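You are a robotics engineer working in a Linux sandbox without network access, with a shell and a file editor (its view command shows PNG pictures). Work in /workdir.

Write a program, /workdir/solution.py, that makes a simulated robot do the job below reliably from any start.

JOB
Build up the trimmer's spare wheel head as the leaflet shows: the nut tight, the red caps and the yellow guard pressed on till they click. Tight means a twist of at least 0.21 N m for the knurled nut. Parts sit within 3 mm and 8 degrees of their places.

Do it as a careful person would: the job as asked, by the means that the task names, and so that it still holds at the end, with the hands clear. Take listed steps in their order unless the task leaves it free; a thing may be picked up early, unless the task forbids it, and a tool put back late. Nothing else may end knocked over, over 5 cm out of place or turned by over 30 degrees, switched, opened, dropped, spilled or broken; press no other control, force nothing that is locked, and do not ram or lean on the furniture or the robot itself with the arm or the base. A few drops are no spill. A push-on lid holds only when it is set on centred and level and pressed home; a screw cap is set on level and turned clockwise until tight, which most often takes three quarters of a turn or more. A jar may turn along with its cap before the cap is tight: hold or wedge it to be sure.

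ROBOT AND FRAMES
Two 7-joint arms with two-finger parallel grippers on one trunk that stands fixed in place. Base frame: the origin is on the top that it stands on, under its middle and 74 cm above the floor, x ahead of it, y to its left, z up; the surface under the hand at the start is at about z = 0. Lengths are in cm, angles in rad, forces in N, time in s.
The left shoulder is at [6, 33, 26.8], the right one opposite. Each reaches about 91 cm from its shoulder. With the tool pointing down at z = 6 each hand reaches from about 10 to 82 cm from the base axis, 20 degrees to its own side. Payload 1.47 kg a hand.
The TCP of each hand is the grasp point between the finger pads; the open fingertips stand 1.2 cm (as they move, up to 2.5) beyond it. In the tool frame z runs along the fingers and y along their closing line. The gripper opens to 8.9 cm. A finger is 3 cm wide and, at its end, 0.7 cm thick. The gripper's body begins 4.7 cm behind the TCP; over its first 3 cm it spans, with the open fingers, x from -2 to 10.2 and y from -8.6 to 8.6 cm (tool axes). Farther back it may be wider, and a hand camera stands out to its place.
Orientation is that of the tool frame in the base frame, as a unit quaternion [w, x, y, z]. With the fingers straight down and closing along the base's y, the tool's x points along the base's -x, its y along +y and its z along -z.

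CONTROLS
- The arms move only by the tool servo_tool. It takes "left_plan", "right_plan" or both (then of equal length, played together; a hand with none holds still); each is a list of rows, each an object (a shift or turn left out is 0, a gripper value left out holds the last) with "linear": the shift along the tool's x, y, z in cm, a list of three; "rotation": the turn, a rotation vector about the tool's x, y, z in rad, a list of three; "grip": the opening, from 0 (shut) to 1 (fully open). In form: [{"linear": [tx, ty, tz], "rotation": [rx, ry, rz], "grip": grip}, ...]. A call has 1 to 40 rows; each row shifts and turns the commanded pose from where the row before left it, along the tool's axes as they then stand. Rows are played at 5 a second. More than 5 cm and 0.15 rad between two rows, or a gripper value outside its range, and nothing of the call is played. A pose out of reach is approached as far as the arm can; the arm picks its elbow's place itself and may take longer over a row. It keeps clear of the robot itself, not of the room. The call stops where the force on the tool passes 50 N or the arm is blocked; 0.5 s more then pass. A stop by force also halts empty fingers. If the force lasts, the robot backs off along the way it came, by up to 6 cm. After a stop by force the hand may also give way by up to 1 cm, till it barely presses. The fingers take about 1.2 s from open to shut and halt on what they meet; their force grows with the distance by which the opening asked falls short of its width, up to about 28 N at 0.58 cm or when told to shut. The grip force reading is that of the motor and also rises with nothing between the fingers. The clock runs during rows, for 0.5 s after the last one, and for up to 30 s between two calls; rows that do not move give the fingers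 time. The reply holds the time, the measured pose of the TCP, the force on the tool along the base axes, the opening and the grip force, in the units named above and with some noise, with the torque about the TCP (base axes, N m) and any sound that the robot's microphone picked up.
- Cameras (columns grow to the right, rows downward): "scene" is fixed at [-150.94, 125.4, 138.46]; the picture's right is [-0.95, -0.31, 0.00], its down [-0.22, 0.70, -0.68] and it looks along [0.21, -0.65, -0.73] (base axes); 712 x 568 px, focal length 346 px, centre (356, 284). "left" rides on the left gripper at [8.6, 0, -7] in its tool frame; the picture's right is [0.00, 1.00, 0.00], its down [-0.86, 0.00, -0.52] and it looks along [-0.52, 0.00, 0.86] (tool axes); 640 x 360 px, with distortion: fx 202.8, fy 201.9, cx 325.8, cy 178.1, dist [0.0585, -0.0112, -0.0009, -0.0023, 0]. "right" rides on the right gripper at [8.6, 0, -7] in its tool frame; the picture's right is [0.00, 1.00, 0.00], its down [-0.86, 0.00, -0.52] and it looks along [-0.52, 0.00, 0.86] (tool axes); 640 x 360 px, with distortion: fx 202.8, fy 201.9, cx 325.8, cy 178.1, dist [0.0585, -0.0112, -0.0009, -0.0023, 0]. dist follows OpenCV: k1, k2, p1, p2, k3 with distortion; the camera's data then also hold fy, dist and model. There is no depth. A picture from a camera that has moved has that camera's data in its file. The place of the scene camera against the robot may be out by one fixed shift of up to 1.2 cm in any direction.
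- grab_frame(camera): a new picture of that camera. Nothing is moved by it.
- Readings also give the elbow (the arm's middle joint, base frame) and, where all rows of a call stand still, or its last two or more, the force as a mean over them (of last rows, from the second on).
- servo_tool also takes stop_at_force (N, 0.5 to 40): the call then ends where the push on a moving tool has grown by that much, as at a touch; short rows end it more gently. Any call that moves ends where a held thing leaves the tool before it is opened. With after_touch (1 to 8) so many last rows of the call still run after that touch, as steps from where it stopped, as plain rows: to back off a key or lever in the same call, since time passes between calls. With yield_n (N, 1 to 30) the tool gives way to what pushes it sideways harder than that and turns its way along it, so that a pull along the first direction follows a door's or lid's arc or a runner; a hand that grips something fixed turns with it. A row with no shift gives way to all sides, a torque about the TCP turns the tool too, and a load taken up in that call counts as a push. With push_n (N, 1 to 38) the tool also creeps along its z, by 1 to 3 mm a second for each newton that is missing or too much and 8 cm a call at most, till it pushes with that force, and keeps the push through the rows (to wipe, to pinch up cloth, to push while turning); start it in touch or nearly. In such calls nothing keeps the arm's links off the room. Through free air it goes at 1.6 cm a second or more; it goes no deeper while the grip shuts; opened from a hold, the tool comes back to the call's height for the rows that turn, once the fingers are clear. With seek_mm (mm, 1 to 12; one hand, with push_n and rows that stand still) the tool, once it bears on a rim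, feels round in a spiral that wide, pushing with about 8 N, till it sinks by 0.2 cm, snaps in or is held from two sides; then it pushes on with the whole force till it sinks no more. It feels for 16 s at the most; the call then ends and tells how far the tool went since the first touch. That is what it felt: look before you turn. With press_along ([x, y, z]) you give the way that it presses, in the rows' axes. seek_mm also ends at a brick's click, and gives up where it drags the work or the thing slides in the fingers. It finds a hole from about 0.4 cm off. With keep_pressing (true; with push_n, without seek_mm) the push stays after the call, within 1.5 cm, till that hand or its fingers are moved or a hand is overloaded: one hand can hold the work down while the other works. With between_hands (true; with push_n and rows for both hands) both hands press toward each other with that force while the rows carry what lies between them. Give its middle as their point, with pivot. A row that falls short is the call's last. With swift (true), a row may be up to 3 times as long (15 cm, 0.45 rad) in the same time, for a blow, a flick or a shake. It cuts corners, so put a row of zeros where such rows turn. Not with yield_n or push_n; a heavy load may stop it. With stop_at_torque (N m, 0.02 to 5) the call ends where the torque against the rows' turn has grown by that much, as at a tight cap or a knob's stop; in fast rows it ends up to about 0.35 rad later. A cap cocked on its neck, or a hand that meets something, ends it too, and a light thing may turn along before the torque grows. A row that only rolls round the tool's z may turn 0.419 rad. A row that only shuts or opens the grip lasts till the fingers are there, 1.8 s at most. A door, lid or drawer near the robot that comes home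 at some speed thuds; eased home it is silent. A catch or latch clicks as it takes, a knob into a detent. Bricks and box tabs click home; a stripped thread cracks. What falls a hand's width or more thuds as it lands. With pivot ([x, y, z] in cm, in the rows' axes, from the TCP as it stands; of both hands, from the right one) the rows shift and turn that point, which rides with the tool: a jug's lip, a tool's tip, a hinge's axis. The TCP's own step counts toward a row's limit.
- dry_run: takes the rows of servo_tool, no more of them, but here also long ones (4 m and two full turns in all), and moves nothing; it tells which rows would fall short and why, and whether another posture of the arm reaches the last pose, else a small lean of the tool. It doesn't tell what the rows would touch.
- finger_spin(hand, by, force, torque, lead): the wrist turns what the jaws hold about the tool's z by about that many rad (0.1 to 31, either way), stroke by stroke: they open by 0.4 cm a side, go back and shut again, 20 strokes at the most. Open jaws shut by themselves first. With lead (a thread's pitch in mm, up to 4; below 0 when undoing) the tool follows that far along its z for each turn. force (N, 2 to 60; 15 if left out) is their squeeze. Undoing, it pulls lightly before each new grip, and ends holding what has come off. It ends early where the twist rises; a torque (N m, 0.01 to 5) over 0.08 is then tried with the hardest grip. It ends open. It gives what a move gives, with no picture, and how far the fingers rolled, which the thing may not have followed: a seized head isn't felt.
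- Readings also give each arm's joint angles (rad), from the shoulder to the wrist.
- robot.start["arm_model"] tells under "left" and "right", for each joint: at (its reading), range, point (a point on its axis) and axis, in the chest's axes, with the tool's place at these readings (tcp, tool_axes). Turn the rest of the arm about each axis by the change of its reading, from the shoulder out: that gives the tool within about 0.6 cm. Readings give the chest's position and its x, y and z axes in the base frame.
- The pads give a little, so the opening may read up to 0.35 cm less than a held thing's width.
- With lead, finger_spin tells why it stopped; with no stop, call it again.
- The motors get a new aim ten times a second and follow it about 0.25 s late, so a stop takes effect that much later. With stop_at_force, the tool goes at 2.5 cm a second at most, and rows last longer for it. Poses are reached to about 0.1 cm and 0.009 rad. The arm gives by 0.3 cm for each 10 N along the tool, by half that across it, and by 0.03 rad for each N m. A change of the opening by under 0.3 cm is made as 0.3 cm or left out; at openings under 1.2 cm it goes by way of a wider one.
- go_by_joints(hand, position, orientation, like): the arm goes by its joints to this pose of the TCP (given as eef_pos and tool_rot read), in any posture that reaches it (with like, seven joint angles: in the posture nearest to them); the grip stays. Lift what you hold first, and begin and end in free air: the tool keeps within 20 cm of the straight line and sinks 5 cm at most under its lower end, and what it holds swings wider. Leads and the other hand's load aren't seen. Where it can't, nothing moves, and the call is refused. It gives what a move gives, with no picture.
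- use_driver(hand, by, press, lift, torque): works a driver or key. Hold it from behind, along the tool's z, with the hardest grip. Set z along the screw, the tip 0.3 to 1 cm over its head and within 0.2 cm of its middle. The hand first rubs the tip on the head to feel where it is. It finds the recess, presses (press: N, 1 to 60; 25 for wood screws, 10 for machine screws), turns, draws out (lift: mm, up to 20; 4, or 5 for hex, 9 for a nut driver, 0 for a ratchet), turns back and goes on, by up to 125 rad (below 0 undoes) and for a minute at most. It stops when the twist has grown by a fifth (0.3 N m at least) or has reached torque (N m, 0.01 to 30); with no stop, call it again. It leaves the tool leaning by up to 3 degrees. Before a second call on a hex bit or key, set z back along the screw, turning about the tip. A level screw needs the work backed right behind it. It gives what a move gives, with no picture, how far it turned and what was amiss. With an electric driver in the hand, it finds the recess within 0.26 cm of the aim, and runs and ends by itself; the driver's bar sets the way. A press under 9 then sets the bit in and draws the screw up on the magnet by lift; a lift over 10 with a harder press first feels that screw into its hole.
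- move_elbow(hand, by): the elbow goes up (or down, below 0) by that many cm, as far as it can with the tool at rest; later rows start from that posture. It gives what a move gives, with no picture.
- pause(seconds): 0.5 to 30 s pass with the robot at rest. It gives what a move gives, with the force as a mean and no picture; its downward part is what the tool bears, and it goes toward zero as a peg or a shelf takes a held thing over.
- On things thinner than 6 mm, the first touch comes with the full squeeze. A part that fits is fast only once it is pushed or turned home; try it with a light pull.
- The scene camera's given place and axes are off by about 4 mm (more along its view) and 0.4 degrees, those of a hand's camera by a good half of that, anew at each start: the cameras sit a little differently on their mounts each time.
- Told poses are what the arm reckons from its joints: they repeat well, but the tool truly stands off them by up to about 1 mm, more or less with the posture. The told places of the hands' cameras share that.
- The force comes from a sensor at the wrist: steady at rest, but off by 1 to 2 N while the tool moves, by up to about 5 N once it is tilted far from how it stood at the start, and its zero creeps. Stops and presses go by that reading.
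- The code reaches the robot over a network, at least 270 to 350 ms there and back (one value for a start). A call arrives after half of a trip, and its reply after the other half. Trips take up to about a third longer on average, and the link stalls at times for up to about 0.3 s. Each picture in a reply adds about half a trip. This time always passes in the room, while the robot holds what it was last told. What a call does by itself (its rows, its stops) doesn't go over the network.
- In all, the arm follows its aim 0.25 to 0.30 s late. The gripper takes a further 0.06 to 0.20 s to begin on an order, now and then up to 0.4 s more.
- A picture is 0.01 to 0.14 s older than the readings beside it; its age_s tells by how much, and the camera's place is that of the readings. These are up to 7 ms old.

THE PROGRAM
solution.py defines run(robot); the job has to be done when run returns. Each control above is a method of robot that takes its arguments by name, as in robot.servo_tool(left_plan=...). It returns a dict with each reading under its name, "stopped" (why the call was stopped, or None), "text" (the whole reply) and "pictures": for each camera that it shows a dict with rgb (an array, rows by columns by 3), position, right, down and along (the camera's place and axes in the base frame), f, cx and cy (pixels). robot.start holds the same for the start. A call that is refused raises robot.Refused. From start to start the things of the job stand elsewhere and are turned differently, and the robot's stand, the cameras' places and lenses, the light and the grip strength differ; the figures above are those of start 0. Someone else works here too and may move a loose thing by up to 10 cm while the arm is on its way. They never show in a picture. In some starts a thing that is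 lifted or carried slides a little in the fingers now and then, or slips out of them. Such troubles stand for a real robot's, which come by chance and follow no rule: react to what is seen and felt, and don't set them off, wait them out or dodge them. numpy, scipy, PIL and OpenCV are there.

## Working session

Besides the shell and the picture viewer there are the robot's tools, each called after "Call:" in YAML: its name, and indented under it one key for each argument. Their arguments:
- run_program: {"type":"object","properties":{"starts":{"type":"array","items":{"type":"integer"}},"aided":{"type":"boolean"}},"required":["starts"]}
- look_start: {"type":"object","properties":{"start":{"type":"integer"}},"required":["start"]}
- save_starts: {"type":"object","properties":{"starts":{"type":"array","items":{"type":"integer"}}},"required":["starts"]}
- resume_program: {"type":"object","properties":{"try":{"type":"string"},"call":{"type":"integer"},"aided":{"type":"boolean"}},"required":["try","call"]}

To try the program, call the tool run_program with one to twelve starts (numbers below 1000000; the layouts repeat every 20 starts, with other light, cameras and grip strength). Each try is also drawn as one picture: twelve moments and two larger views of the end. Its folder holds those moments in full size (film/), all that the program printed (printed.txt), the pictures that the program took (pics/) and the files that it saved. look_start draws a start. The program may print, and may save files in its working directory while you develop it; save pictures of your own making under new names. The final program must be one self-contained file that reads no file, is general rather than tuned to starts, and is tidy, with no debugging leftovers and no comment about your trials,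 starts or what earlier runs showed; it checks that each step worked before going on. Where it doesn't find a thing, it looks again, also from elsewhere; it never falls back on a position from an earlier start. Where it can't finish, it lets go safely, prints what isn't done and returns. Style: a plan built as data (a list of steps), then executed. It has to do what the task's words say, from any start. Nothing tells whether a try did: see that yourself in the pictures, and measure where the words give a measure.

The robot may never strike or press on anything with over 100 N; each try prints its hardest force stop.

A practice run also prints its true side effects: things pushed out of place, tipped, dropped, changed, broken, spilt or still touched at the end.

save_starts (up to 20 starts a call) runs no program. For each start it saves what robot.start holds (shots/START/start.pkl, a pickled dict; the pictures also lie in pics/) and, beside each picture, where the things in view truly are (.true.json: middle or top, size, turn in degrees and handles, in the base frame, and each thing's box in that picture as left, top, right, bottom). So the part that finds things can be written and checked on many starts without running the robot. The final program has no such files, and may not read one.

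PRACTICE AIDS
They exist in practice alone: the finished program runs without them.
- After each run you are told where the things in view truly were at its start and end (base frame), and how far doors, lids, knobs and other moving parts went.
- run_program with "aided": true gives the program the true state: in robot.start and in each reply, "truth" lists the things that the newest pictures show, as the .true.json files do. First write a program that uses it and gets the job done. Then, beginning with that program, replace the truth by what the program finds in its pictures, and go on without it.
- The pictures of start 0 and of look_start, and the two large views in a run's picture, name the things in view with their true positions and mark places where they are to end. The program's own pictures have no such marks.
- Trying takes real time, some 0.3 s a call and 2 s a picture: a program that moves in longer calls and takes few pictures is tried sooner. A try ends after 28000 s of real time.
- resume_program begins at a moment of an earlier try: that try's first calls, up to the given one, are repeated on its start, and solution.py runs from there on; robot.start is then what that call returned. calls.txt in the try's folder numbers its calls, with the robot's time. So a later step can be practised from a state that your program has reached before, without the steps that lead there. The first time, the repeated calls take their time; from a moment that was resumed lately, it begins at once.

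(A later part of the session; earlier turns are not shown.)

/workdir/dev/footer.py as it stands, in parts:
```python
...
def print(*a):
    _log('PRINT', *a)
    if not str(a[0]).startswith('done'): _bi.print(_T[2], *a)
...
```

```bash
cd /workdir; cat dev/footer.py dev/fake.py dev/v.py dev/loc.py dev/ed.py build.sh; ls runs; ls
```

```text
# ================================================================ DEV LOGGING
import json as _json, time as _time, traceback as _tb, builtins as _bi, pickle as _pk
np.set_printoptions(precision=3, suppress=True, linewidth=250)
_LOG = open('log.txt', 'w'); _T = [0., None, 0, [], {}]
def _log(*a): _bi.print(f'[{_T[2]:3d} {_T[0]:6.1f}]', *a, file=_LOG, flush=True)
def print(*a):
    _log('PRINT', *a)
    if not str(a[0]).startswith('done'): _bi.print(_T[2], *a)
def _s(x):
    if isinstance(x, Pose):
        if x.R[2, 2] < -.2 and getattr(x, 'tool', True):
            yaw, lean = attitude(x); return f'T({x.p.round(2)} y{yaw:.1f} l{np.degrees(lean[:2]).round(1)})'
        return f'P({x.p.round(3)} y{x.yaw:.1f} t{x.tilt:.1f})'
    if isinstance(x, Thing): return f'<{x.kind.name} {x.pose.p.round(3)} y{x.pose.yaw:.1f} t{x.pose.tilt:.1f} s{x.score:.2f}>'
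    if isinstance(x, Grasp): return f'G({_s(x.pose)} gap{x.gap:.1f} sd{x.set_down} c{x.cost:.1f})'
    if isinstance(x, (Hand, Kind)): return x.name
    if isinstance(x, Step): return x.what[:25]
    if isinstance(x, View): return f'v{x.n}'
    if isinstance(x, (list, tuple)): return '[' + ' '.join(_s(i) for i in x[:12]) + ']'
    if isinstance(x, (float, np.floating)): return f'{x:.3f}'
    if isinstance(x, Shape) or callable(x): return '_'
    return str(x)
class _Proxy:
    def __init__(s, r): s.r = r; s.start = r.start; s.Refused = r.Refused
    def __getattr__(s, name):
        def call(**k):
            _T[2] += 1
            r = getattr(s.r, name)(**k)
            _T[0] = r.get('time', _T[0]); h = 'left' if 'left_plan' in k or 'left' in k.values() else 'right'
            if r.get('truth'):
                _T[3].append((_T[2], _T[0], h, r.get(h + '_eef_pos'), r.get(h + '_tool_rot'), r.get(h + '_finger_gap'), [(t['name'], t['centre'], t['yaw'], t['tilt']) for t in r['truth']]))
            extra = [l[:260] for l in r['text'].split('\n') if not l.startswith(('time', 'left_', 'right_', 'chest', 'left joint', 'right joint', 'head'))]
            if name == 'dry_run':
                if 'every row' not in r['text']: _log('   dry', extra)
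            elif name != 'grab_frame':
                w, x, y, z = r[h + '_tool_rot']; P = Pose(r[h + '_eef_pos'], Rotation.from_quat([x, y, z, w]).as_matrix())
                _log('  ', h[0], name[:5], len(k.get(h + '_plan', '')), {a: b for a, b in k.items() if 'plan' not in a} or '', _s(P), 'F', r[h + '_contact_force'], 'gap', r[h + '_finger_gap'], 'j7', r[h + '_joint angles'][6], extra or '')
            return r
        return call
def _wrap(owner, name, after=None):
    f = owner[name] if isinstance(owner, dict) else getattr(owner, name)
    def g(*a, **k):
        b = a if isinstance(owner, dict) else a[1:]
        _log('>', name, _s(b)); t = _time.process_time(); r = f(*a, **k)
        _log('<', name, _s(r), f'cpu{_time.process_time() - t:.1f}', after(*a) if after else ''); return r
    if isinstance(owner, dict): owner[name] = g
    else: setattr(owner, name, g)
_look = Hand.look
def _l(self):
    v = _look(self); v.n = _T[2]; _T[4][v.n] = dict(h=self.name, gap=self.gap, err=self.camera.error, mount=(self.camera.mount.p, self.camera.mount.R), tint=self.camera.bench_tint,
        load=self.load and (self.load.kind.name, self.load.pose.p, self.load.pose.R), things=[(t.kind.name, t.pose.p, t.pose.R, t in _F[0].bench.fitted) for t in _F[0].bench.things]); _log('   look'); return v
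Hand.look = _l
_F = []
_init = Fitter.__init__
def _i(self, r): _init(self, r); _F.append(self)
Fitter.__init__ = _i
for _n in 'choose plan_grasp inspect close_on set_down plan_placing check_hold set_on press_home screw_tight check_seat do'.split():
    if hasattr(Fitter, _n): _wrap(Fitter, _n)
_wrap(Fitter, 'calibrate', lambda s, h: (h.camera.error, _s(s.bench.casting)))
_note = Bench.note
def _n2(self, view):
    t = _time.process_time(); r = _note(self, view); _log('   note', f'cpu{_time.process_time() - t:.1f}', ' '.join(f'{t.kind.name.split()[-1 if "wheel" not in t.kind.name else 0]}{t.middle[:2].round(1)}t{t.pose.tilt:.0f}s{t.score:.2f}' for t in self.boards + self.loose)); return r
Bench.note = _n2
_refit = refit
def refit(views, thing, *a, **k):
    r = _refit(views, thing, *a, **k)
    import sys
    c = sys._getframe(1).f_code.co_name
    if c in ('best_reading', 'close_on', 'check_hold', 'check_seat', 'see_load', 'see_casting'):
        ax = k.get('axes', np.eye(3))
        _log('     refit', c, _s(r[0]), 'd', ax.T @ (r[0].pose.p - thing.pose.p), np.degrees(ax.T @ turn_vector(r[0].pose.R @ thing.pose.R.T)).round(1), f'sup{r[1]:.2f}', 'fill', [round(v.fill(r[0]), 2) for v in views])
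    return r
_run = run
def run(robot):
    try: _run(_Proxy(robot))
    except Exception: _log(_tb.format_exc()); _bi.print(_tb.format_exc()[-600:])
    _pk.dump((_T[3], _T[4]), open('dev.pkl', 'wb')); _bi.print('end at call', _T[2], 'time', _T[0], 'cpu', round(_time.process_time()))
# planner test without physics or pictures:  fake.py first step [seed]
import sys,json,glob,time,numpy as np
for _f in sorted(glob.glob('/workdir/src/[a-z]_*.py')): exec(compile(open(_f).read(),_f,'exec'))
np.set_printoptions(precision=1,suppress=True,linewidth=200)
KN={k.name:k for k in PARTS}; KN['spare feed wheel']=FEED_WHEEL; KN['spare pinch wheel']=PINCH_WHEEL
class Fake:
    class Refused(Exception): pass
    def __init__(s):
        s.P={'left':tool_pose((31,24,26),0),'right':tool_pose((29,-48,24),-90)}; s.g={'left':8.87,'right':8.87}; s.t=0; s.width=0; s.floorstop=None; s.n=0
        s.start=s.rep(); s.start['pictures']={h:dict(position=[0,0,0],right=[1,0,0],down=[0,1,0],along=[0,0,1]) for h in s.P}
    def rep(s,st=None):
        r={'text':'snap rose to the torque every row is in reach','stopped':st}
        for h,P in s.P.items():
            x,y,z,w=Rotation.from_matrix(P.R).as_quat(); wind=(attitude(P)[0]-heading(P.p[:2]-SHOULDERS[h]))%360
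            r.update({h+'_eef_pos':P.p,h+'_tool_rot':[w,x,y,z],h+'_finger_gap':s.g[h],h+'_joint angles':[0]*6+[np.radians(wind-180)*(1 if h=='left' else -1)],h+'_contact_force':[0,0,0]})
        return r
    def servo_tool(s,**k):
        h='left' if 'left_plan' in k else 'right'; s.n+=1
        for r in k[h+'_plan']:
            assert length(np.array(r.get('linear',[0,0,0])))<=5 and length(np.array(r.get('rotation',[0,0,0])))<=.15
            s.P[h]=s.P[h]@Pose(r.get('linear',[0,0,0]),turn(r.get('rotation',[0,0,0]))); s.t+=.2
            if 'grip' in r: s.g[h]=max(r['grip']*8.87,s.width)
        s.t+=.9; return s.rep()
    def dry_run(s,**k): return s.rep()
    def finger_spin(s,**k): return s.rep()
def world(L,rng=None):
    T=json.load(open(f'/workdir/runs/{8+L//10:03d}_start{L}/truth.json')); B=Bench()
    for t in T:
        c=t['centre']; P=level(c[0],c[1],t['foot_top_z'][0],t['yaw']+90); n=t['name']
        if n=='head casting': B.casting=Thing(CASTING,P)
        elif 'leaflet' in n: B.leaflet=Thing(LEAFLET,P@Pose((-9.3,0,0)))
        elif n in('wheel board','guard board'):
            B.boards.append(Thing(BOARD,P))
            if n[0]=='g': B.loose.append(Thing(BLOCK,P@Pose((5.8,-4.5,.9))))
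        elif n in KN:
            if t['tilt']:
                import pickle; P=Pose(*pickle.load(open('/workdir/dev/odd.pkl','rb'))[L]); P=P.raised((0 if t['tilt']>90 else .9)-Thing(KN[n],P).corners[:,2].min())
            B.loose.append(Thing(KN[n],P))
    return B
class V:
    pass
def setup(L,rng=None):
    R=Fake(); F=Fitter(R); F.bench=world(L); F.at_work=F.hands[0]; F.ev=[]
    F.bench.note=lambda v:[]
    for h in F.hands: h.look=lambda:V()
    F.best_reading=lambda views,readings,*a:readings[0]
    globals()['refit']=lambda views,thing,*a,**k:(Thing(thing.kind,thing.pose),1.)
    V.fill=lambda s,t:1.
    co=F.close_on
    def close_on(hand,thing,grasp,views):
        R.width=grasp.width; y,l=attitude(grasp.pose); r=co(hand,thing,grasp,views)
        F.ev.append(f"{hand.name[0]}:{thing.kind.name.split()[-1 if 'wheel' not in thing.kind.name else 0]}"+(f"/p{-np.degrees(l[1]):.0f}" if abs(l[1])>.01 else '')+(f"/s{(grasp.gap-R.width)/2:.2f}" if grasp.gap-R.width<1.5 else '')+('' if r else '!')+(f'/w{grasp.width:.1f}' if thing.pose.tilt>30 else '')); return r
    F.close_on=close_on
    rel=Hand.release
    for h in F.hands:
        def release(slack,h=h):
            R.width=0; t=rel(h,slack)
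            if t.pose.p[2]<3: F.ev.append(f"down{t.pose.p[:2]}t{t.pose.tilt:.0f}w{h.wind(h.pose):.0f}")
            return t
        h.release=release
    return R,F
if __name__=='__main__':
  for L in range(int(sys.argv[1]),20,int(sys.argv[2])):
    R,F=setup(L); t0=time.time()
    if len(sys.argv)>3:
        pp=F.plan_placing
        def p2(h,s):
            r=pp(h,s); F.ev.append(f"[y{attitude(r[0]@h.load.pose.inverse())[0]:.0f} d{r[1]:.1f} s{r[2]}]"); return r
        F.plan_placing=p2
    try:
        for st in PLAN: F.do(st)
        F.finish()
    except Trouble as e: F.ev.append('TROUBLE '+str(e))
    print(L,f'sim{R.t:.0f} n{R.n} cpu{time.time()-t0:.0f}',' '.join(F.ev),flush=True)
import json,glob,sys,os
import numpy as np, cv2
np.set_printoptions(precision=3,suppress=True,linewidth=200)
for _f in sorted(glob.glob('/workdir/src/[a-d]_*.py')): exec(compile(open(_f).read(),_f,'exec'))
def pics(run,start): return [f for f in sorted(glob.glob(f'/workdir/runs/{run:03d}_start{start}/pics/*.png')) if '/000_' not in f]
def picture(f):
    d=json.load(open(f[:-4]+'.json')); d['rgb']=cv2.imread(f)[:,:,::-1].copy(); return d
_t=np.radians(31.1)
MOUNT=Pose((8.6,0,-7),[[0,-np.cos(_t),-np.sin(_t)],[1,0,0],[0,-np.sin(_t),np.cos(_t)]])
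def view(f,cam=None,gap=8.87):
    v=View(picture(f),cam or Camera(MOUNT),gap); v.f=f; return v
def truthpose(t): return level(t['centre'][0],t['centre'][1],t['foot_top_z'][0],t['yaw']+90)
def overlay(v,items,sc=4,pad=14,gamma=.7,size=None,others=()):
    os_=[Outline(v,s,p,others) for s,p in items]; px=np.vstack([o.pixels for o in os_]+[v.project(p(s.middle))[None] for s,p in items])
    lo=np.floor(px.min(0)-pad).astype(int); hi=np.ceil(px.max(0)+pad).astype(int)
    if size: sc=size/max(hi-lo)
    M=np.array([[-sc,0,sc*hi[0]],[0,-sc,sc*hi[1]]],float)
    im=cv2.warpAffine((255*(picture(v.f)['rgb']/255)**gamma).astype(np.uint8),M,tuple(((hi-lo)*sc).astype(int)),flags=cv2.INTER_CUBIC)
    for o in os_:
        for q in o.pixels:
            cv2.circle(im,tuple(np.round((hi-q)*sc*8).astype(int)),6,(255,0,255),-1,cv2.LINE_AA,3)
    return im
def montage(ims,cols,out='/tmp/a.png'):
    h=max(i.shape[0] for i in ims); w=max(i.shape[1] for i in ims); rows=(len(ims)+cols-1)//cols
    M=np.zeros((rows*h,cols*w,3),np.uint8)
    for k,i in enumerate(ims): M[k//cols*h:k//cols*h+i.shape[0],k%cols*w:k%cols*w+i.shape[1]]=i
    cv2.imwrite(out,M[:,:,::-1])
def label(im,t):
    cv2.putText(im,t,(3,12),0,.42,(255,255,0),1,cv2.LINE_AA); return im
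import pickle,re
_KN={k.name:k for k in PARTS+[BLOCK,BOARD,CASTING,LEAFLET]}
class Run:
    """a logged try: r.view(call) gives the View with the camera as calibrated, r.things(call), r.load(call)"""
    def __init__(s,run,start):
        s.dir=f'/workdir/runs/{run:03d}_start{start}'; s.T,s.L=pickle.load(open(s.dir+'/dev.pkl','rb')); s.calls=sorted(s.L)
        s.files=dict(zip(s.calls,pics(run,start))); s.log=open(s.dir+'/log.txt').read().split('\n')
    def view(s,c,err=None):
        d=s.L[c]; v=view(s.files[c],Camera(Pose(*d['mount']),d['err'] if err is None else err,d['tint']),d['gap']); v.n=c; return v
    def things(s,c): return [Thing(_KN[n],Pose(p,R)) for n,p,R,f in s.L[c]['things']]
    def fitted(s,c): return [Thing(_KN[n],Pose(p,R)) for n,p,R,f in s.L[c]['things'] if f]
    def load(s,c): l=s.L[c]['load']; return l and Thing(_KN[l[0]],Pose(l[1],l[2]))
    def truth(s,c): return [t for t in s.T if t[0]<=c][-1]
    def at(s,word): return [int(l[1:4]) for l in s.log if word in l]
# locate() on the logged inspections of a run:  loc.py run start
exec(open('/workdir/dev/v.py').read())
import time
def bench_at(r,c):
    B=Bench(); ths=r.things(c); fit_=r.fitted(c)
    for t,(n,p,R,f) in zip(ths,r.L[c]['things']):
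        if t.kind is CASTING: B.casting=t
        elif t.kind is LEAFLET: B.leaflet=t
        elif t.kind is BOARD: B.boards.append(t)
        elif f: B.mounted.append(Thing(t.kind,B.casting.pose.inverse()@t.pose))
        else: t.score=.5; B.loose.append(t)
    return B
TN={'feed wheel':'spare feed wheel','pinch wheel':'spare pinch wheel'}
if __name__=='__main__':
  r=Run(int(sys.argv[1]),int(sys.argv[2]))
  for i,l in enumerate(r.log):
    m=re.search(r'> inspect \[(\w+) <([a-z ]+) \[([-\d. ]+)\]',l)
    if m:
        c0=int(l[1:4]); cs=[c for c in r.calls if c>c0][:2]; B=bench_at(r,cs[0]); vs=[r.view(c) for c in cs]
        exp=Thing(_KN[m[2]],Pose([float(x) for x in m[3].split()])); t0=time.time()
        f=B.locate(vs,exp); tr=min([t for t in r.truth(cs[1])[6] if t[0]==TN.get(m[2],m[2])],key=lambda t:length(np.array(t[1])-exp.middle))
        print(cs,m[2],f and f'{(f.corners.min(0)+f.corners.max(0))/2-tr[1]} y{f.pose.yaw:.0f} t{f.pose.tilt:.1f} s{f.score:.2f}',tr[1:],f'{time.time()-t0:.1f}s')
def sub(f,a,b,cnt=1):
    s=open(f).read(); assert a in s,(f,a); open(f,'w').write(s.replace(a,b,cnt))
def between(f,a,b,new):
    s=open(f).read(); i=s.index(a); j=s.index(b,i) if b else len(s); open(f,'w').write(s[:i]+new+s[j:])
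G,B,V,D,H,J=['/workdir/src/'+n+'.py' for n in 'a_geometry b_things c_vision d_bench e_hand f_job'.split()]
#!/bin/bash
cd /workdir; cat src/[a-z]_*.py > solution.py
if [ "$1" != final ]; then cat dev/footer.py >> solution.py; fi
python -c "import ast;ast.parse(open('/workdir/solution.py').read())" && wc -l solution.py
002_start1
003_start0
004_start0
005_start0
006_start0
007_start0
008_start0
008_start1
008_start2
008_start3
008_start4
008_start5
008_start6
008_start7
008_start8
008_start9
009_start10
009_start11
009_start12
009_start13
009_start14
009_start15
009_start16
009_start17
009_start18
009_start19
010_start0
011_start21
011_start22
011_start23
011_start25
011_start26
011_start33
012_start0
012_start3
012_start7
013_start0
013_start3
013_start7
build.sh
dev
log.txt
pics
runs
shots
solution.py
src
src_v1
start0
```

View /workdir/start0/pics/000_right.png

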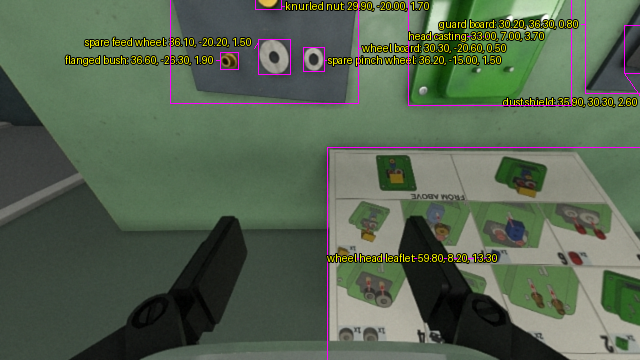

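View /workdir/start0/pics/000_left.png

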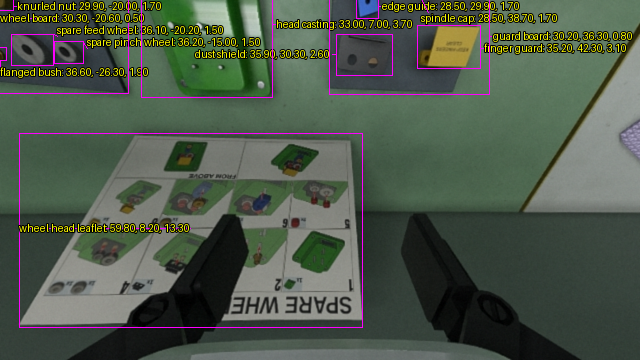

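```bash
cd /workdir; ls runs/002_start1/pics | head -30; ls runs/003_start0/pics | head -20; ls runs/013_start3; ls /tmp/*.png | head -30; sed -n 1,140p runs/013_start3/log.txt | cut -c1-210
```

```text
000_left.json
000_left.png
000_right.json
000_right.png
000_scene.json
000_scene.png
000_left.json
000_left.png
000_right.json
000_right.png
000_scene.json
000_scene.png
002_right.json
002_right.png
005_left.json
005_left.png
007_left.json
007_left.png
010_left.json
010_left.png
012_left.json
012_left.png
014_left.json
014_left.png
017_left.json
017_left.png
calls.txt
dev.pkl
film
film.png
log.txt
pics
printed.txt
solution.py
/tmp/a.png
/tmp/b.png
/tmp/c.png
/tmp/d_bush.png
/tmp/d_cap.png
/tmp/d_feed.png
/tmp/d_guard.png
/tmp/d_guide.png
/tmp/d_nut.png
/tmp/d_pinch.png
/tmp/d_shield.png
[  1    1.1]    r servo 2  T([ 30.97 -25.64  31.13] y0.0 l[-0.1 -0.3]) F [0.3, 0.0, 0.3] gap 8.88 j7 -2.318 
[  2    2.4]    l servo 2  T([31.01 10.02 35.63] y-0.0 l[ 0.1 -0.1]) F [0.0, -0.2, 0.1] gap 8.88 j7 -2.349 
[  3    6.1]    r servo 13  T([ 28.93 -47.94  23.99] y-90.0 l[-0.6  0.4]) F [0.1, 0.0, -0.2] gap 8.88 j7 -1.508 
[  4    7.8]    l servo 4  T([30.91  3.   25.99] y-0.0 l[  0.2 -24.7]) F [0.2, 0.2, -0.3] gap 8.88 j7 -1.93 
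[  5    7.8]    look
[  6   12.5]    l servo 16  T([31.08 -4.36 24.06] y89.9 l[-0.2  0.2]) F [0.3, 0.1, 0.0] gap 8.88 j7 -0.611 
[  7   12.5]    look
[  7   12.5] > calibrate [left]
[  8   16.7]    l servo 13  T([29.92  1.82 13.52] y0.0 l[0.  0.3]) F [0.0, 0.1, 0.0] gap 8.88 j7 -2.253 
[  9   16.7]    look
[ 10   20.7]    l servo 13  T([28.01  3.77 13.49] y90.2 l[-0.1 -0.2]) F [0.2, 0.1, -0.3] gap 8.88 j7 -0.712 
[ 11   20.7]    look
[ 12   24.7]    l servo 13  T([26.07  1.83 13.49] y179.7 l[0.1 0.3]) F [0.3, 0.0, -0.1] gap 8.88 j7 0.869 
[ 13   24.7]    look
[ 13   24.7] < calibrate None cpu0.3 (array([-0.037,  0.163, -0.097, -0.003,  0.002,  0.002]), '<head casting [27.905  1.987  0.   ] y-0.1 t0.0 s1.00>')
[ 14   28.9]    l servo 13  T([31.   16.05 23.9 ] y90.1 l[ 0.5 -0. ]) F [0.2, -0.1, -0.3] gap 8.88 j7 -0.951 
[ 15   28.9]    look
[ 15   28.9]    note cpu0.4 board[27.1 31.2]t0s0.90 bush[11.5  9.7]t0s0.70 shield[32.9 27.5]t4s0.71 pinch[28.2  4.7]t0s0.26 cap[23.7 34.9]t0s0.74 guide[21.2 29.5]t0s0.82 guard[29.1 37.2]t0s0.75
[ 16   31.8]    l servo 4  T([30.95 34.02 23.99] y90.2 l[-0.2  0.2]) F [0.1, -0.3, -0.1] gap 8.88 j7 -1.319 
[ 17   31.8]    look
[ 17   31.8]    note cpu0.2 board[27.  31.1]t0s0.45 bush[11.5  9.7]t0s0.70 shield[33.  26.8]t1s0.72 pinch[28.2  4.7]t0s0.26 cap[23.7 34.8]t0s0.67 guide[21.2 29.4]t0s0.77 guard[29.1 37.1]t0s0.74
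[ 17   31.8] > calibrate [right]
[ 18   35.1]    l servo 4  T([29.14 47.85 24.05] y90.0 l[-0.1 -0.1]) F [0.3, 0.0, -0.2] gap 8.88 j7 -1.637 
[ 19   38.6]    r servo 13  T([29.92  2.01 13.18] y-0.2 l[-0.5 -0.2]) F [0.0, 0.0, 0.0] gap 8.88 j7 -2.15 
[ 20   39.7]    r servo 1  T([29.93  1.94 13.52] y0.1 l[ 0.1 -0.1]) F [0.2, -0.1, -0.4] gap 8.88 j7 -2.155 
[ 21   39.7]    look
[ 22   43.9]    r servo 13  T([27.96 -0.02 13.55] y-89.9 l[0.1 0.1]) F [0.2, -0.1, -0.3] gap 8.88 j7 -0.524 
[ 23   43.9]    look
[ 24   47.9]    r servo 13  T([25.86  1.94 13.55] y180.0 l[ 0.  -0.2]) F [0.2, -0.5, -0.3] gap 8.88 j7 1.082 
[ 25   47.9]    look
[ 25   47.9] < calibrate None cpu0.3 (array([ 0.039,  0.145, -0.081, -0.002, -0.001, -0.002]), '<head casting [28.117  2.004  0.   ] y0.1 t0.0 s1.00>')
[ 26   52.1]    r servo 13  T([ 31.03 -11.97  24.03] y-89.9 l[-0.  -0.2]) F [0.2, 0.2, -0.4] gap 8.88 j7 -0.511 
[ 27   52.1]    look
[ 27   52.1]    note cpu0.3 board[27.  31.1]t0s0.45 board[ 27.2 -26.6]t0s0.86 bush[11.5  9.7]t0s0.70 shield[33.  26.8]t1s0.72 feed[ 20.5 -23.8]t0s0.72 pinch[ 33.1 -21.8]t0s0.68 cap[ 24.4 -30.5]t0s0.70 cap[23.7 
[ 28   55.7]    r servo 5  T([ 30.98 -29.93  23.93] y-90.0 l[-0.1  0.1]) F [0.5, 0.0, -0.3] gap 8.88 j7 -0.78 
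[ 29   55.7]    look
[ 29   55.7]    note cpu0.2 board[27.  31.1]t0s0.45 board[ 27.2 -26.6]t0s0.86 bush[11.5  9.7]t0s0.70 bush[ 20.4 -33.5]t0s0.41 shield[33.  26.8]t1s0.72 feed[ 20.5 -23.8]t0s0.72 pinch[ 33.1 -21.8]t0s0.69 cap[ 24.
[ 29   55.7] > do [bush on the left spindle]
[ 29   55.7] > choose [<flanged bush [11.509  9.659  0.   ] y-18.7 t0.0 s0.70>]
[ 29   55.7] > plan_grasp [left <flanged bush [11.509  9.659  0.   ] y-18.7 t0.0 s0.70>]
[ 30   55.7] < plan_grasp G(T([11.51  9.66  3.22] y-18.7 l[0. 0.]) gap2.9 sdNone c0.4) cpu0.2 
[ 30   55.7] < choose [left <flanged bush [11.509  9.659  0.   ] y-18.7 t0.0 s0.70> G(T([11.51  9.66  3.22] y-18.7 l[0. 0.]) gap2.9 sdNone c0.4)] cpu0.2 
[ 30   55.7] > inspect [left <flanged bush [11.509  9.659  0.   ] y-18.7 t0.0 s0.70> T([11.51  9.66  9.22] y-18.7 l[0. 0.])]
[ 31   59.1]    r servo 5  T([ 28.88 -48.08  24.02] y-90.0 l[0.2 0.3]) F [0.0, 0.0, -0.1] gap 8.88 j7 -1.213 
[ 32   61.4]    l servo 7  T([31.9  23.91 24.09] y37.9 l[ 0.1 -0.3]) F [0.2, -0.4, 0.3] gap 8.88 j7 -1.869 
[ 33   64.3]    l servo 6  T([31.93 24.18 24.05] y-0.9 l[-0.2  0.1]) F [0.4, -0.2, -0.1] gap 8.88 j7 -2.445 
[ 34   67.6]    l servo 8  T([11.64  9.58  9.12] y-58.7 l[-0.1 -0.1]) F [0.2, 0.1, -0.2] gap 8.88 j7 -2.644 
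[ 35   67.6]    look
[ 35   67.6]    note cpu0.1 board[27.  31.1]t0s0.45 board[ 27.2 -26.6]t0s0.86 bush[15.3 16.5]t0s0.71 bush[ 20.4 -33.5]t0s0.41 shield[33.  26.8]t1s0.72 feed[ 20.5 -23.8]t0s0.72 pinch[ 33.1 -21.8]t0s0.69 cap[ 24.
[ 36   70.6]    l servo 6  T([11.53  9.72  9.24] y-18.5 l[ 0.  -0.2]) F [0.2, -0.1, 0.0] gap 8.88 j7 -2.03 
[ 37   70.6]    look
[ 37   70.6]    note cpu0.6 board[27.  31.1]t0s0.45 board[ 27.2 -26.6]t0s0.86 bush[15.3 16.5]t0s0.70 bush[ 20.1 -33.3]t0s0.67 shield[33.  26.8]t1s0.72 feed[ 20.5 -23.8]t0s0.72 pinch[ 33.1 -21.8]t0s0.69 cap[24. 
[ 37   70.6]      refit best_reading <flanged bush [11.514  9.715  0.002] y-18.7 t0.0 s0.70> d [0.004 0.056 0.002] [-0. -0. -0.] sup0.02 fill [np.float64(0.0), np.float64(0.0)]
[ 37   70.6] < inspect [None [v35 v37]] cpu1.0 
[ 37   70.6] > choose [<flanged bush [15.285 16.494  0.   ] y18.7 t0.0 s0.70>]
[ 37   70.6] > plan_grasp [left <flanged bush [15.285 16.494  0.   ] y18.7 t0.0 s0.70>]
[ 38   70.6] < plan_grasp G(T([15.09 16.1   3.18] y63.7 l[ -0. -10.]) gap2.9 sd10 c4.0) cpu0.2 
[ 38   70.6] < choose [left <flanged bush [15.285 16.494  0.   ] y18.7 t0.0 s0.70> G(T([15.09 16.1   3.18] y63.7 l[ -0. -10.]) gap2.9 sd10 c4.0)] cpu0.2 
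[ 38   70.6] > inspect [left <flanged bush [15.285 16.494  0.   ] y18.7 t0.0 s0.70> T([14.63 15.17  9.09] y63.7 l[ -0. -10.])]
[ 39   74.2]    l servo 3  T([14.64 15.07  9.15] y-6.7 l[ 9.3 -3.4]) F [0.1, -0.3, 0.1] gap 8.88 j7 -1.868 
[ 40   74.2]    look
[ 40   74.2]    note cpu0.4 board[ 27.2 -26.6]t0s0.86 board[27.7 31.2]t0s0.75 bush[15.2 16.5]t0s0.71 bush[ 20.1 -33.3]t0s0.67 shield[33.  26.8]t1s0.72 feed[ 20.5 -23.8]t0s0.72 pinch[ 33.1 -21.8]t0s0.69 cap[23.9
[ 41   78.2]    l servo 11  T([14.58 15.21  9.09] y63.6 l[ -0.  -10.2]) F [0.2, 0.0, 0.0] gap 8.88 j7 -0.803 
[ 42   78.2]    look
[ 42   78.2]    note cpu0.3 board[ 27.2 -26.6]t0s0.86 board[27.1 32. ]t0s0.59 bush[15.3 16.5]t0s0.76 bush[ 20.1 -33.3]t0s0.67 shield[33.  26.8]t1s0.72 feed[ 20.5 -23.8]t0s0.72 pinch[ 33.1 -21.8]t0s0.69 cap[23.9
[ 42   78.2]      refit best_reading <flanged bush [15.224 16.468  0.042] y18.4 t0.3 s0.70> d [-0.062 -0.026  0.042] [ 0.2 -0.2 -0.3] sup0.62 fill [np.float64(0.87), np.float64(0.91)]
[ 42   78.2]      refit best_reading <flanged bush [15.221 16.466  0.04 ] y-18.6 t0.2 s0.71> d [0.004 0.015 0.04 ] [ 0.2 -0.2  0.1] sup0.61 fill [np.float64(0.86), np.float64(0.9)]
[ 42   78.2]      refit best_reading <flanged bush [14.448 16.366  1.013] y-0.1 t101.1 s0.50> d [ 0.011  0.023 -0.006] [-0.   0.1 -7. ] sup0.35 fill [np.float64(0.81), np.float64(0.7)]
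[ 42   78.2]      refit best_reading <flanged bush [14.782 16.388  0.581] y12.7 t100.9 s0.46> d [ 0.244  0.009 -0.439] [ 0.  -0.1  1.3] sup0.39 fill [np.float64(0.87), np.float64(0.73)]
[ 42   78.2]      refit best_reading <flanged bush [16.222 16.247  0.89 ] y172.2 t100.9 s0.39> d [ 0.085 -0.061 -0.13 ] [ 0.   0.1 -3.6] sup0.34 fill [np.float64(0.75), np.float64(0.76)]
[ 42   78.2]      refit best_reading <flanged bush [14.811 16.361  1.749] y75.9 t179.9 s0.39> d [ 0.167 -0.008 -0.251] [ 0.1 -0.1 -0.1] sup0.28 fill [np.float64(0.78), np.float64(0.74)]
[ 42   78.2]      refit best_reading <flanged bush [16.045 16.931  0.949] y-153.8 t101.1 s0.38> d [ 0.057  0.046 -0.071] [ 0.  -0.1  2.8] sup0.32 fill [np.float64(0.76), np.float64(0.79)]
[ 42   78.2]      refit best_reading <flanged bush [15.225 16.469  0.044] y-12.7 t0.3 s0.76> d [-0.03  -0.053  0.044] [ 0.2 -0.3 -0.2] sup0.62 fill [np.float64(0.86), np.float64(0.91)]
[ 42   78.2]      refit best_reading <flanged bush [14.911 15.942  0.859] y60.2 t101.0 s0.56> d [ 0.067  0.1   -0.16 ] [-0.   0.   0.3] sup0.34 fill [np.float64(0.68), np.float64(0.91)]
[ 42   78.2]      refit best_reading <flanged bush [15.446 17.523  0.801] y-101.2 t101.0 s0.45> d [ 0.044  0.106 -0.218] [ 0.  -0.   0.6] sup0.35 fill [np.float64(0.72), np.float64(0.83)]
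[ 42   78.2]      refit best_reading <flanged bush [15.884 17.126  1.032] y-136.9 t101.1 s0.44> d [-0.023 -0.023  0.012] [ 0.1 -0.1 -0.4] sup0.35 fill [np.float64(0.73), np.float64(0.81)]
[ 42   78.2]      refit best_reading <flanged bush [15.793 17.286  0.927] y-129.8 t101.1 s0.44> d [-0.026  0.059 -0.093] [ 0.1 -0.1  0.6] sup0.34 fill [np.float64(0.73), np.float64(0.84)]
[ 42   78.2]      refit best_reading <flanged bush [15.227 16.181  1.957] y133.3 t179.9 s0.38> d [ 0.123 -0.027 -0.043] [ 0.1 -0.   0.1] sup0.23 fill [np.float64(0.67), np.float64(0.8)]
[ 42   78.2] < inspect [<flanged bush [15.224 16.468  0.042] y18.4 t0.3 s0.69> [v40 v42]] cpu1.2 
[ 42   78.2] > plan_grasp [left <flanged bush [15.224 16.468  0.042] y18.4 t0.3 s0.69>]
[ 43   78.2] < plan_grasp G(T([15.01 16.07  3.22] y63.4 l[ -0.1 -10.3]) gap2.9 sd10 c3.7) cpu0.0 
[ 43   78.2] > close_on [left <flanged bush [15.224 16.468  0.042] y18.4 t0.3 s0.69> G(T([15.01 16.07  3.22] y63.4 l[ -0.1 -10.3]) gap2.9 sd10 c3.7) [v40 v42]]
[ 44   81.5]    l servo 1  T([14.58 15.29  8.13] y63.6 l[  0.  -10.2]) F [0.1, 0.0, 0.0] gap 2.91 j7 -0.799 
[ 45   82.7]    l servo 1  T([14.8  15.61  6.14] y63.6 l[  0.2 -10.3]) F [0.0, 0.2, 0.0] gap 2.91 j7 -0.792 
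[ 46   85.2]    l servo 8 {'stop_at_force': 4} T([15.04 16.08  3.19] y63.2 l[ -0.3 -10.2]) F [0.1, 0.0, 0.0] gap 2.91 j7 -0.77 
[ 47   85.2]    look
[ 47   85.2]      refit close_on <flanged bush [15.241 16.494  0.02 ] y18.4 t0.3 s0.69> d [ 0.018  0.026 -0.022] [0. 0. 0.] sup0.62 fill [np.float64(0.89)]
[ 47   85.2]      refit close_on <flanged bush [15.235 16.481  0.019] y18.4 t0.3 s0.69> d [ 0.011  0.013 -0.022] [ 0. -0.  0.] sup0.62 fill [np.float64(0.86), np.float64(0.91), np.float64(0.89)]
[ 48   87.4]    l servo 1  T([15.05 16.05  3.21] y63.2 l[ -0.5 -10. ]) F [0.1, 0.0, 0.0] gap 1.29 j7 -0.77 
[ 49   89.0]    l servo 3  T([15.04 16.05  4.75] y63.2 l[ -0.5 -10. ]) F [0.2, 0.0, -0.4] gap 1.29 j7 -0.791 
[ 49   89.0] < close_on True cpu0.1 
[ 49   89.0] > set_down [left 10]
[ 51   91.0]    l servo 3  T([14.99 16.09 12.69] y63.3 l[ -0.6 -10.1]) F [0.1, -0.3, -0.1] gap 1.29 j7 -0.846 
[ 52   95.3]    l servo 15  T([28.47 47.9  12.75] y169.2 l[-0.1 -9.7]) F [0.2, -0.2, -0.3] gap 1.29 j7 -0.415 
[ 53   96.8]    l servo 3  T([28.38 47.9   5.74] y169.2 l[ -0.1 -10. ]) F [-0.1, 0.2, 0.0] gap 1.29 j7 -0.419 
[ 54   98.2]    l servo 3  T([28.5  47.91  4.  ] y169.2 l[ -0.1 -10. ]) F [0.1, -0.1, -0.2] gap 1.29 j7 -0.428 
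[ 55  101.2]    l servo 13 {'stop_at_force': 4} T([28.47 47.89  3.23] y169.7 l[ -0.1 -10. ]) F [0.5, 0.2, 0.0] gap 1.29 j7 -0.428 ["stopped in row 11 (left hand): the force on the tool changed by as much as was
[ 56  102.7]    l servo 1  T([28.46 47.89  3.22] y169.7 l[ -0.1 -10. ]) F [0.3, 0.2, -0.1] gap 2.91 j7 -0.428 
[ 57  104.9]    l servo 6  T([28.95 47.78  9.14] y169.7 l[ -0.1 -10. ]) F [-0.2, 0.1, -0.3] gap 2.91 j7 -0.407 
[ 57  104.9] < set_down None cpu0.2 
[ 57  104.9] > choose [<flanged bush [ 20.091 -33.298   0.9  ] y-24.9 t0.0 s0.67>]
[ 57  104.9] > plan_grasp [right <flanged bush [ 20.091 -33.298   0.9  ] y-24.9 t0.0 s0.67>]
[ 58  104.9] < plan_grasp G(T([ 20.64 -32.64   4.06] y-129.9 l[ -0. -20.]) gap2.9 sd20 c4.5) cpu0.0 
[ 58  104.9] < choose [right <flanged bush [ 20.091 -33.298   0.9  ] y-24.9 t0.0 s0.67> G(T([ 20.64 -32.64   4.06] y-129.9 l[ -0. -20.]) gap2.9 sd20 c4.5)] cpu0.0 
[ 58  104.9] > inspect [right <flanged bush [ 20.091 -33.298   0.9  ] y-24.9 t0.0 s0.67> T([ 21.96 -31.06   9.7 ] y-129.9 l[ -0. -20.])]
[ 59  108.8]    l servo 12  T([29.03 48.08 23.99] y89.7 l[0.4 0.2]) F [0.0, 0.0, 0.0] gap 2.91 j7 -1.696 
[ 60  111.8]    r servo 7  T([ 21.94 -31.17   9.57] y-60.0 l[-19.   -6.8]) F [-0.1, -0.2, 0.1] gap 8.88 j7 -1.026 
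[ 61  111.8]    look
[ 61  111.8]    note cpu0.3 board[ 27.2 -26.6]t0s0.86 board[27.1 32. ]t0s0.59 bush[28. 48.]t0s1.00 bush[ 20.4 -33.4]t0s0.67 shield[33.  26.8]t1s0.72 feed[ 20.5 -23.8]t0s0.72 pinch[ 33.1 -21.7]t0s0.58 cap[ 24.4 
[ 62  116.3]    r servo 13  T([ 21.96 -30.99   9.7 ] y-130.1 l[  0.3 -20.2]) F [0.0, -0.1, 0.1] gap 8.88 j7 0.04 
[ 63  116.3]    look
[ 63  116.3]    note cpu0.2 board[ 27.2 -26.6]t0s0.86 board[27.1 32. ]t0s0.59 bush[28. 48.]t0s1.00 bush[ 20.4 -33.4]t0s0.67 shield[33.  26.8]t1s0.72 feed[ 20.5 -23.8]t0s0.72 pinch[ 33.1 -21.7]t0s0.58 cap[ 24.4 
[ 63  116.3]      refit best_reading <flanged bush [ 20.384 -33.447   0.895] y-24.7 t0.2 s0.67> d [ 0.293 -0.149 -0.005] [-0.2 -0.   0.2] sup0.64 fill [np.float64(0.87), np.float64(0.86)]
[ 63  116.3]      refit best_reading <flanged bush [ 20.391 -33.452   0.893] y12.6 t0.2 s0.67> d [-0.003 -0.018 -0.007] [-0.2 -0.1  0.2] sup0.63 fill [np.float64(0.87), np.float64(0.84)]
[ 63  116.3]      refit best_reading <flanged bush [ 20.276 -32.665   1.876] y-81.3 t101.1 s0.50> d [ 0.009 -0.031 -0.043] [ 0.1  0.  -0.1] sup0.34 fill [np.float64(0.85), np.float64(0.69)]
[ 63  116.3]      refit best_reading <flanged bush [ 20.489 -34.448   1.784] y94.3 t101.0 s0.39> d [-0.049 -0.111 -0.136] [-0. -0. -5.] sup0.31 fill [np.float64(0.81), np.float64(0.72)]
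[ 63  116.3]      refit best_reading <flanged bush [ 20.145 -34.247   1.955] y74.4 t101.1 s0.36> d [-0.039  0.06   0.035] [-0.1  0.  -2.2] sup0.33 fill [np.float64(0.77), np.float64(0.77)]
[ 63  116.3]      refit best_reading <flanged bush [ 20.392 -33.449   0.896] y12.7 t0.2 s0.55> d [-0.171 -0.255 -0.004] [-0.2 -0.1  0.2] sup0.63 fill [np.float64(0.87), np.float64(0.86)]
[ 63  116.3]      refit best_reading <flanged bush [ 20.705 -32.979   1.616] y-131.5 t101.0 s0.53> d [-0.281 -0.155 -0.304] [-0.   0.   3.1] sup0.37 fill [np.float64(0.72), np.float64(0.87)]
[ 63  116.3]      refit best_reading <flanged bush [ 20.706 -32.972   1.627] y-131.2 t101.0 s0.52> d [-0.281 -0.146 -0.293] [-0.   0.   3.5] sup0.37 fill [np.float64(0.72), np.float64(0.87)]
[ 63  116.3]      refit best_reading <flanged bush [ 19.934 -34.247   1.876] y62.1 t101.0 s0.45> d [-0.032 -0.027 -0.044] [-0.  0. -1.] sup0.33 fill [np.float64(0.74), np.float64(0.79)]
[ 63  116.3]      refit best_reading <flanged bush [ 19.646 -33.971   1.884] y37.1 t101.0 s0.44> d [-0.109  0.074 -0.036] [-0.   0.  -5.7] sup0.31 fill [np.float64(0.73), np.float64(0.8)]
[ 63  116.3]      refit best_reading <flanged bush [ 20.635 -33.218   2.908] y124.6 t179.9 s0.39> d [ 0.011 -0.01   0.008] [-0.1  0.  -0.2] sup0.28 fill [np.float64(0.71), np.float64(0.75)]
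[ 63  116.3] < inspect [<flanged bush [ 20.384 -33.447   0.895] y-24.7 t0.2 s0.69> [v61 v63]] cpu0.9 
[ 63  116.3] > plan_grasp [right <flanged bush [ 20.384 -33.447   0.895] y-24.7 t0.2 s0.69>]
[ 64  116.3] < plan_grasp G(T([ 21.09 -32.94   4.05] y-144.8 l[  0.2 -20.1]) gap2.9 sd20 c4.2) cpu0.0 
[ 64  116.3] > close_on [right <flanged bush [ 20.384 -33.447   0.895] y-24.7 t0.2 s0.69> G(T([ 21.09 -32.94   4.05] y-144.8 l[  0.2 -20.1]) gap2.9 sd20 c4.2) [v61 v63]]
[ 65  119.7]    r servo 2  T([ 22.43 -31.95   8.72] y-144.4 l[  0.2 -20.2]) F [0.0, -0.1, -0.2] gap 2.91 j7 0.155 
[ 66  120.9]    r servo 1  T([ 21.91 -32.33   6.91] y-144.9 l[  0.2 -20.2]) F [0.3, -0.2, 0.1] gap 2.91 j7 0.169 
[ 67  123.4]    r servo 8 {'stop_at_force': 4} T([ 21.04 -32.92   4.06] y-144.8 l[ -0.1 -19.7]) F [-0.4, 0.2, 0.3] gap 2.91 j7 0.164 
[ 68  123.4]    look
[ 68  123.4]      refit close_on <flanged bush [ 20.314 -33.462   0.883] y-24.7 t0.2 s0.69> d [-0.07  -0.015 -0.012] [-0. -0.  0.] sup0.57 fill [np.float64(0.87)]
[ 68  123.4]      refit close_on <flanged bush [ 20.378 -33.431   0.913] y-24.7 t0.2 s0.69> d [-0.007  0.016  0.018] [-0.  0.  0.] sup0.60 fill [np.float64(0.87), np.float64(0.86), np.float64(0.87)]
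[ 69  125.7]    r servo 1  T([ 21.07 -32.92   4.08] y-144.8 l[ -0.  -19.6]) F [0.2, -0.1, 0.1] gap 1.29 j7 0.164 
[ 70  127.3]    r servo 3  T([ 21.07 -32.91   5.52] y-144.8 l[  0.  -19.7]) F [0.2, 0.1, -0.5] gap 1.29 j7 0.161 
[ 70  127.3] < close_on True cpu0.1 
[ 70  127.3] > set_down [right 20]
[ 72  129.3]    r servo 2  T([ 21.15 -32.96   8.62] y-144.8 l[ -0.  -19.6]) F [0.3, -0.1, -0.2] gap 1.29 j7 0.14 
[ 73  131.2]    r servo 4  T([ 32.63 -31.24   8.5 ] y-132.7 l[  0.4 -20.3]) F [-0.1, 0.2, -0.1] gap 1.29 j7 -0.108 
[ 74  132.3]    r servo 1  T([ 32.5  -31.41   6.54] y-132.6 l[ -0.2 -19.8]) F [0.0, 0.3, 0.1] gap 1.29 j7 -0.134 
```

```bash
cd /workdir; cat dev/show.py; ls runs/013_start3/pics | head -12; python dev/show.py /tmp/a.png 1.0 2 runs/013_start3/pics/*_left.png 2>&1 | tail -1; python - <<'E'
import cv2,glob
fs=sorted(glob.glob('/workdir/runs/013_start3/pics/*.png'))
print(fs[:8])
im=cv2.imread([f for f in fs if '000_' not in f][0]); im=cv2.rotate(im,cv2.ROTATE_180); cv2.imwrite('/tmp/a.png',cv2.resize(im,None,fx=2,fy=2,interpolation=cv2.INTER_CUBIC))
E
```

```text
import sys,cv2,numpy as np,glob,os
# show.py out scale cols files...   file may be  RUN_START#k  e.g. 8_3#0 (k-th picture after the start) ; @x0,y0,x1,y1 crops
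out=sys.argv[1]; sc=float(sys.argv[2]); cols=int(sys.argv[3]); ims=[]
if os.path.exists(out): os.remove(out)
for f in sys.argv[4:]:
    crop=None
    if '@' in f: f,c=f.split('@'); crop=[int(x) for x in c.split(',')]
    if '#' in f:
        d,k=f.split('#'); r,s=d.split('_'); fs=[x for x in sorted(glob.glob(f'runs/{int(r):03d}_start{s}/pics/*.png')) if '/000_' not in x]; f=fs[int(k)]
    im=cv2.imread(f)
    if crop: im=im[crop[1]:crop[3],crop[0]:crop[2]]
    im=cv2.resize(im[::-1,::-1],None,fx=sc,fy=sc,interpolation=cv2.INTER_CUBIC)
    cv2.putText(im,f.replace('runs/','').replace('/pics','').replace('start',''),(4,14),0,.45,(0,255,255),1)
    ims.append(im)
h=max(i.shape[0] for i in ims); w=max(i.shape[1] for i in ims)
rows=(len(ims)+cols-1)//cols
M=np.zeros((rows*h,cols*w,3),np.uint8)
for k,i in enumerate(ims): M[k//cols*h:k//cols*h+i.shape[0],k%cols*w:k%cols*w+i.shape[1]]=i
cv2.imwrite(out,M)
000_left.json
000_left.png
000_right.json
000_right.png
000_scene.json
000_scene.png
006_left.json
006_left.png
009_left.json
009_left.png
011_left.json
011_left.png
['/workdir/runs/013_start3/pics/000_left.png', '/workdir/runs/013_start3/pics/000_right.png', '/workdir/runs/013_start3/pics/000_scene.png', '/workdir/runs/013_start3/pics/006_left.png', '/workdir/runs/013_start3/pics/009_left.png', '/workdir/runs/013_start3/pics/011_left.png', '/workdir/runs/013_start3/pics/014_left.png', '/workdir/runs/013_start3/pics/016_left.png']
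```

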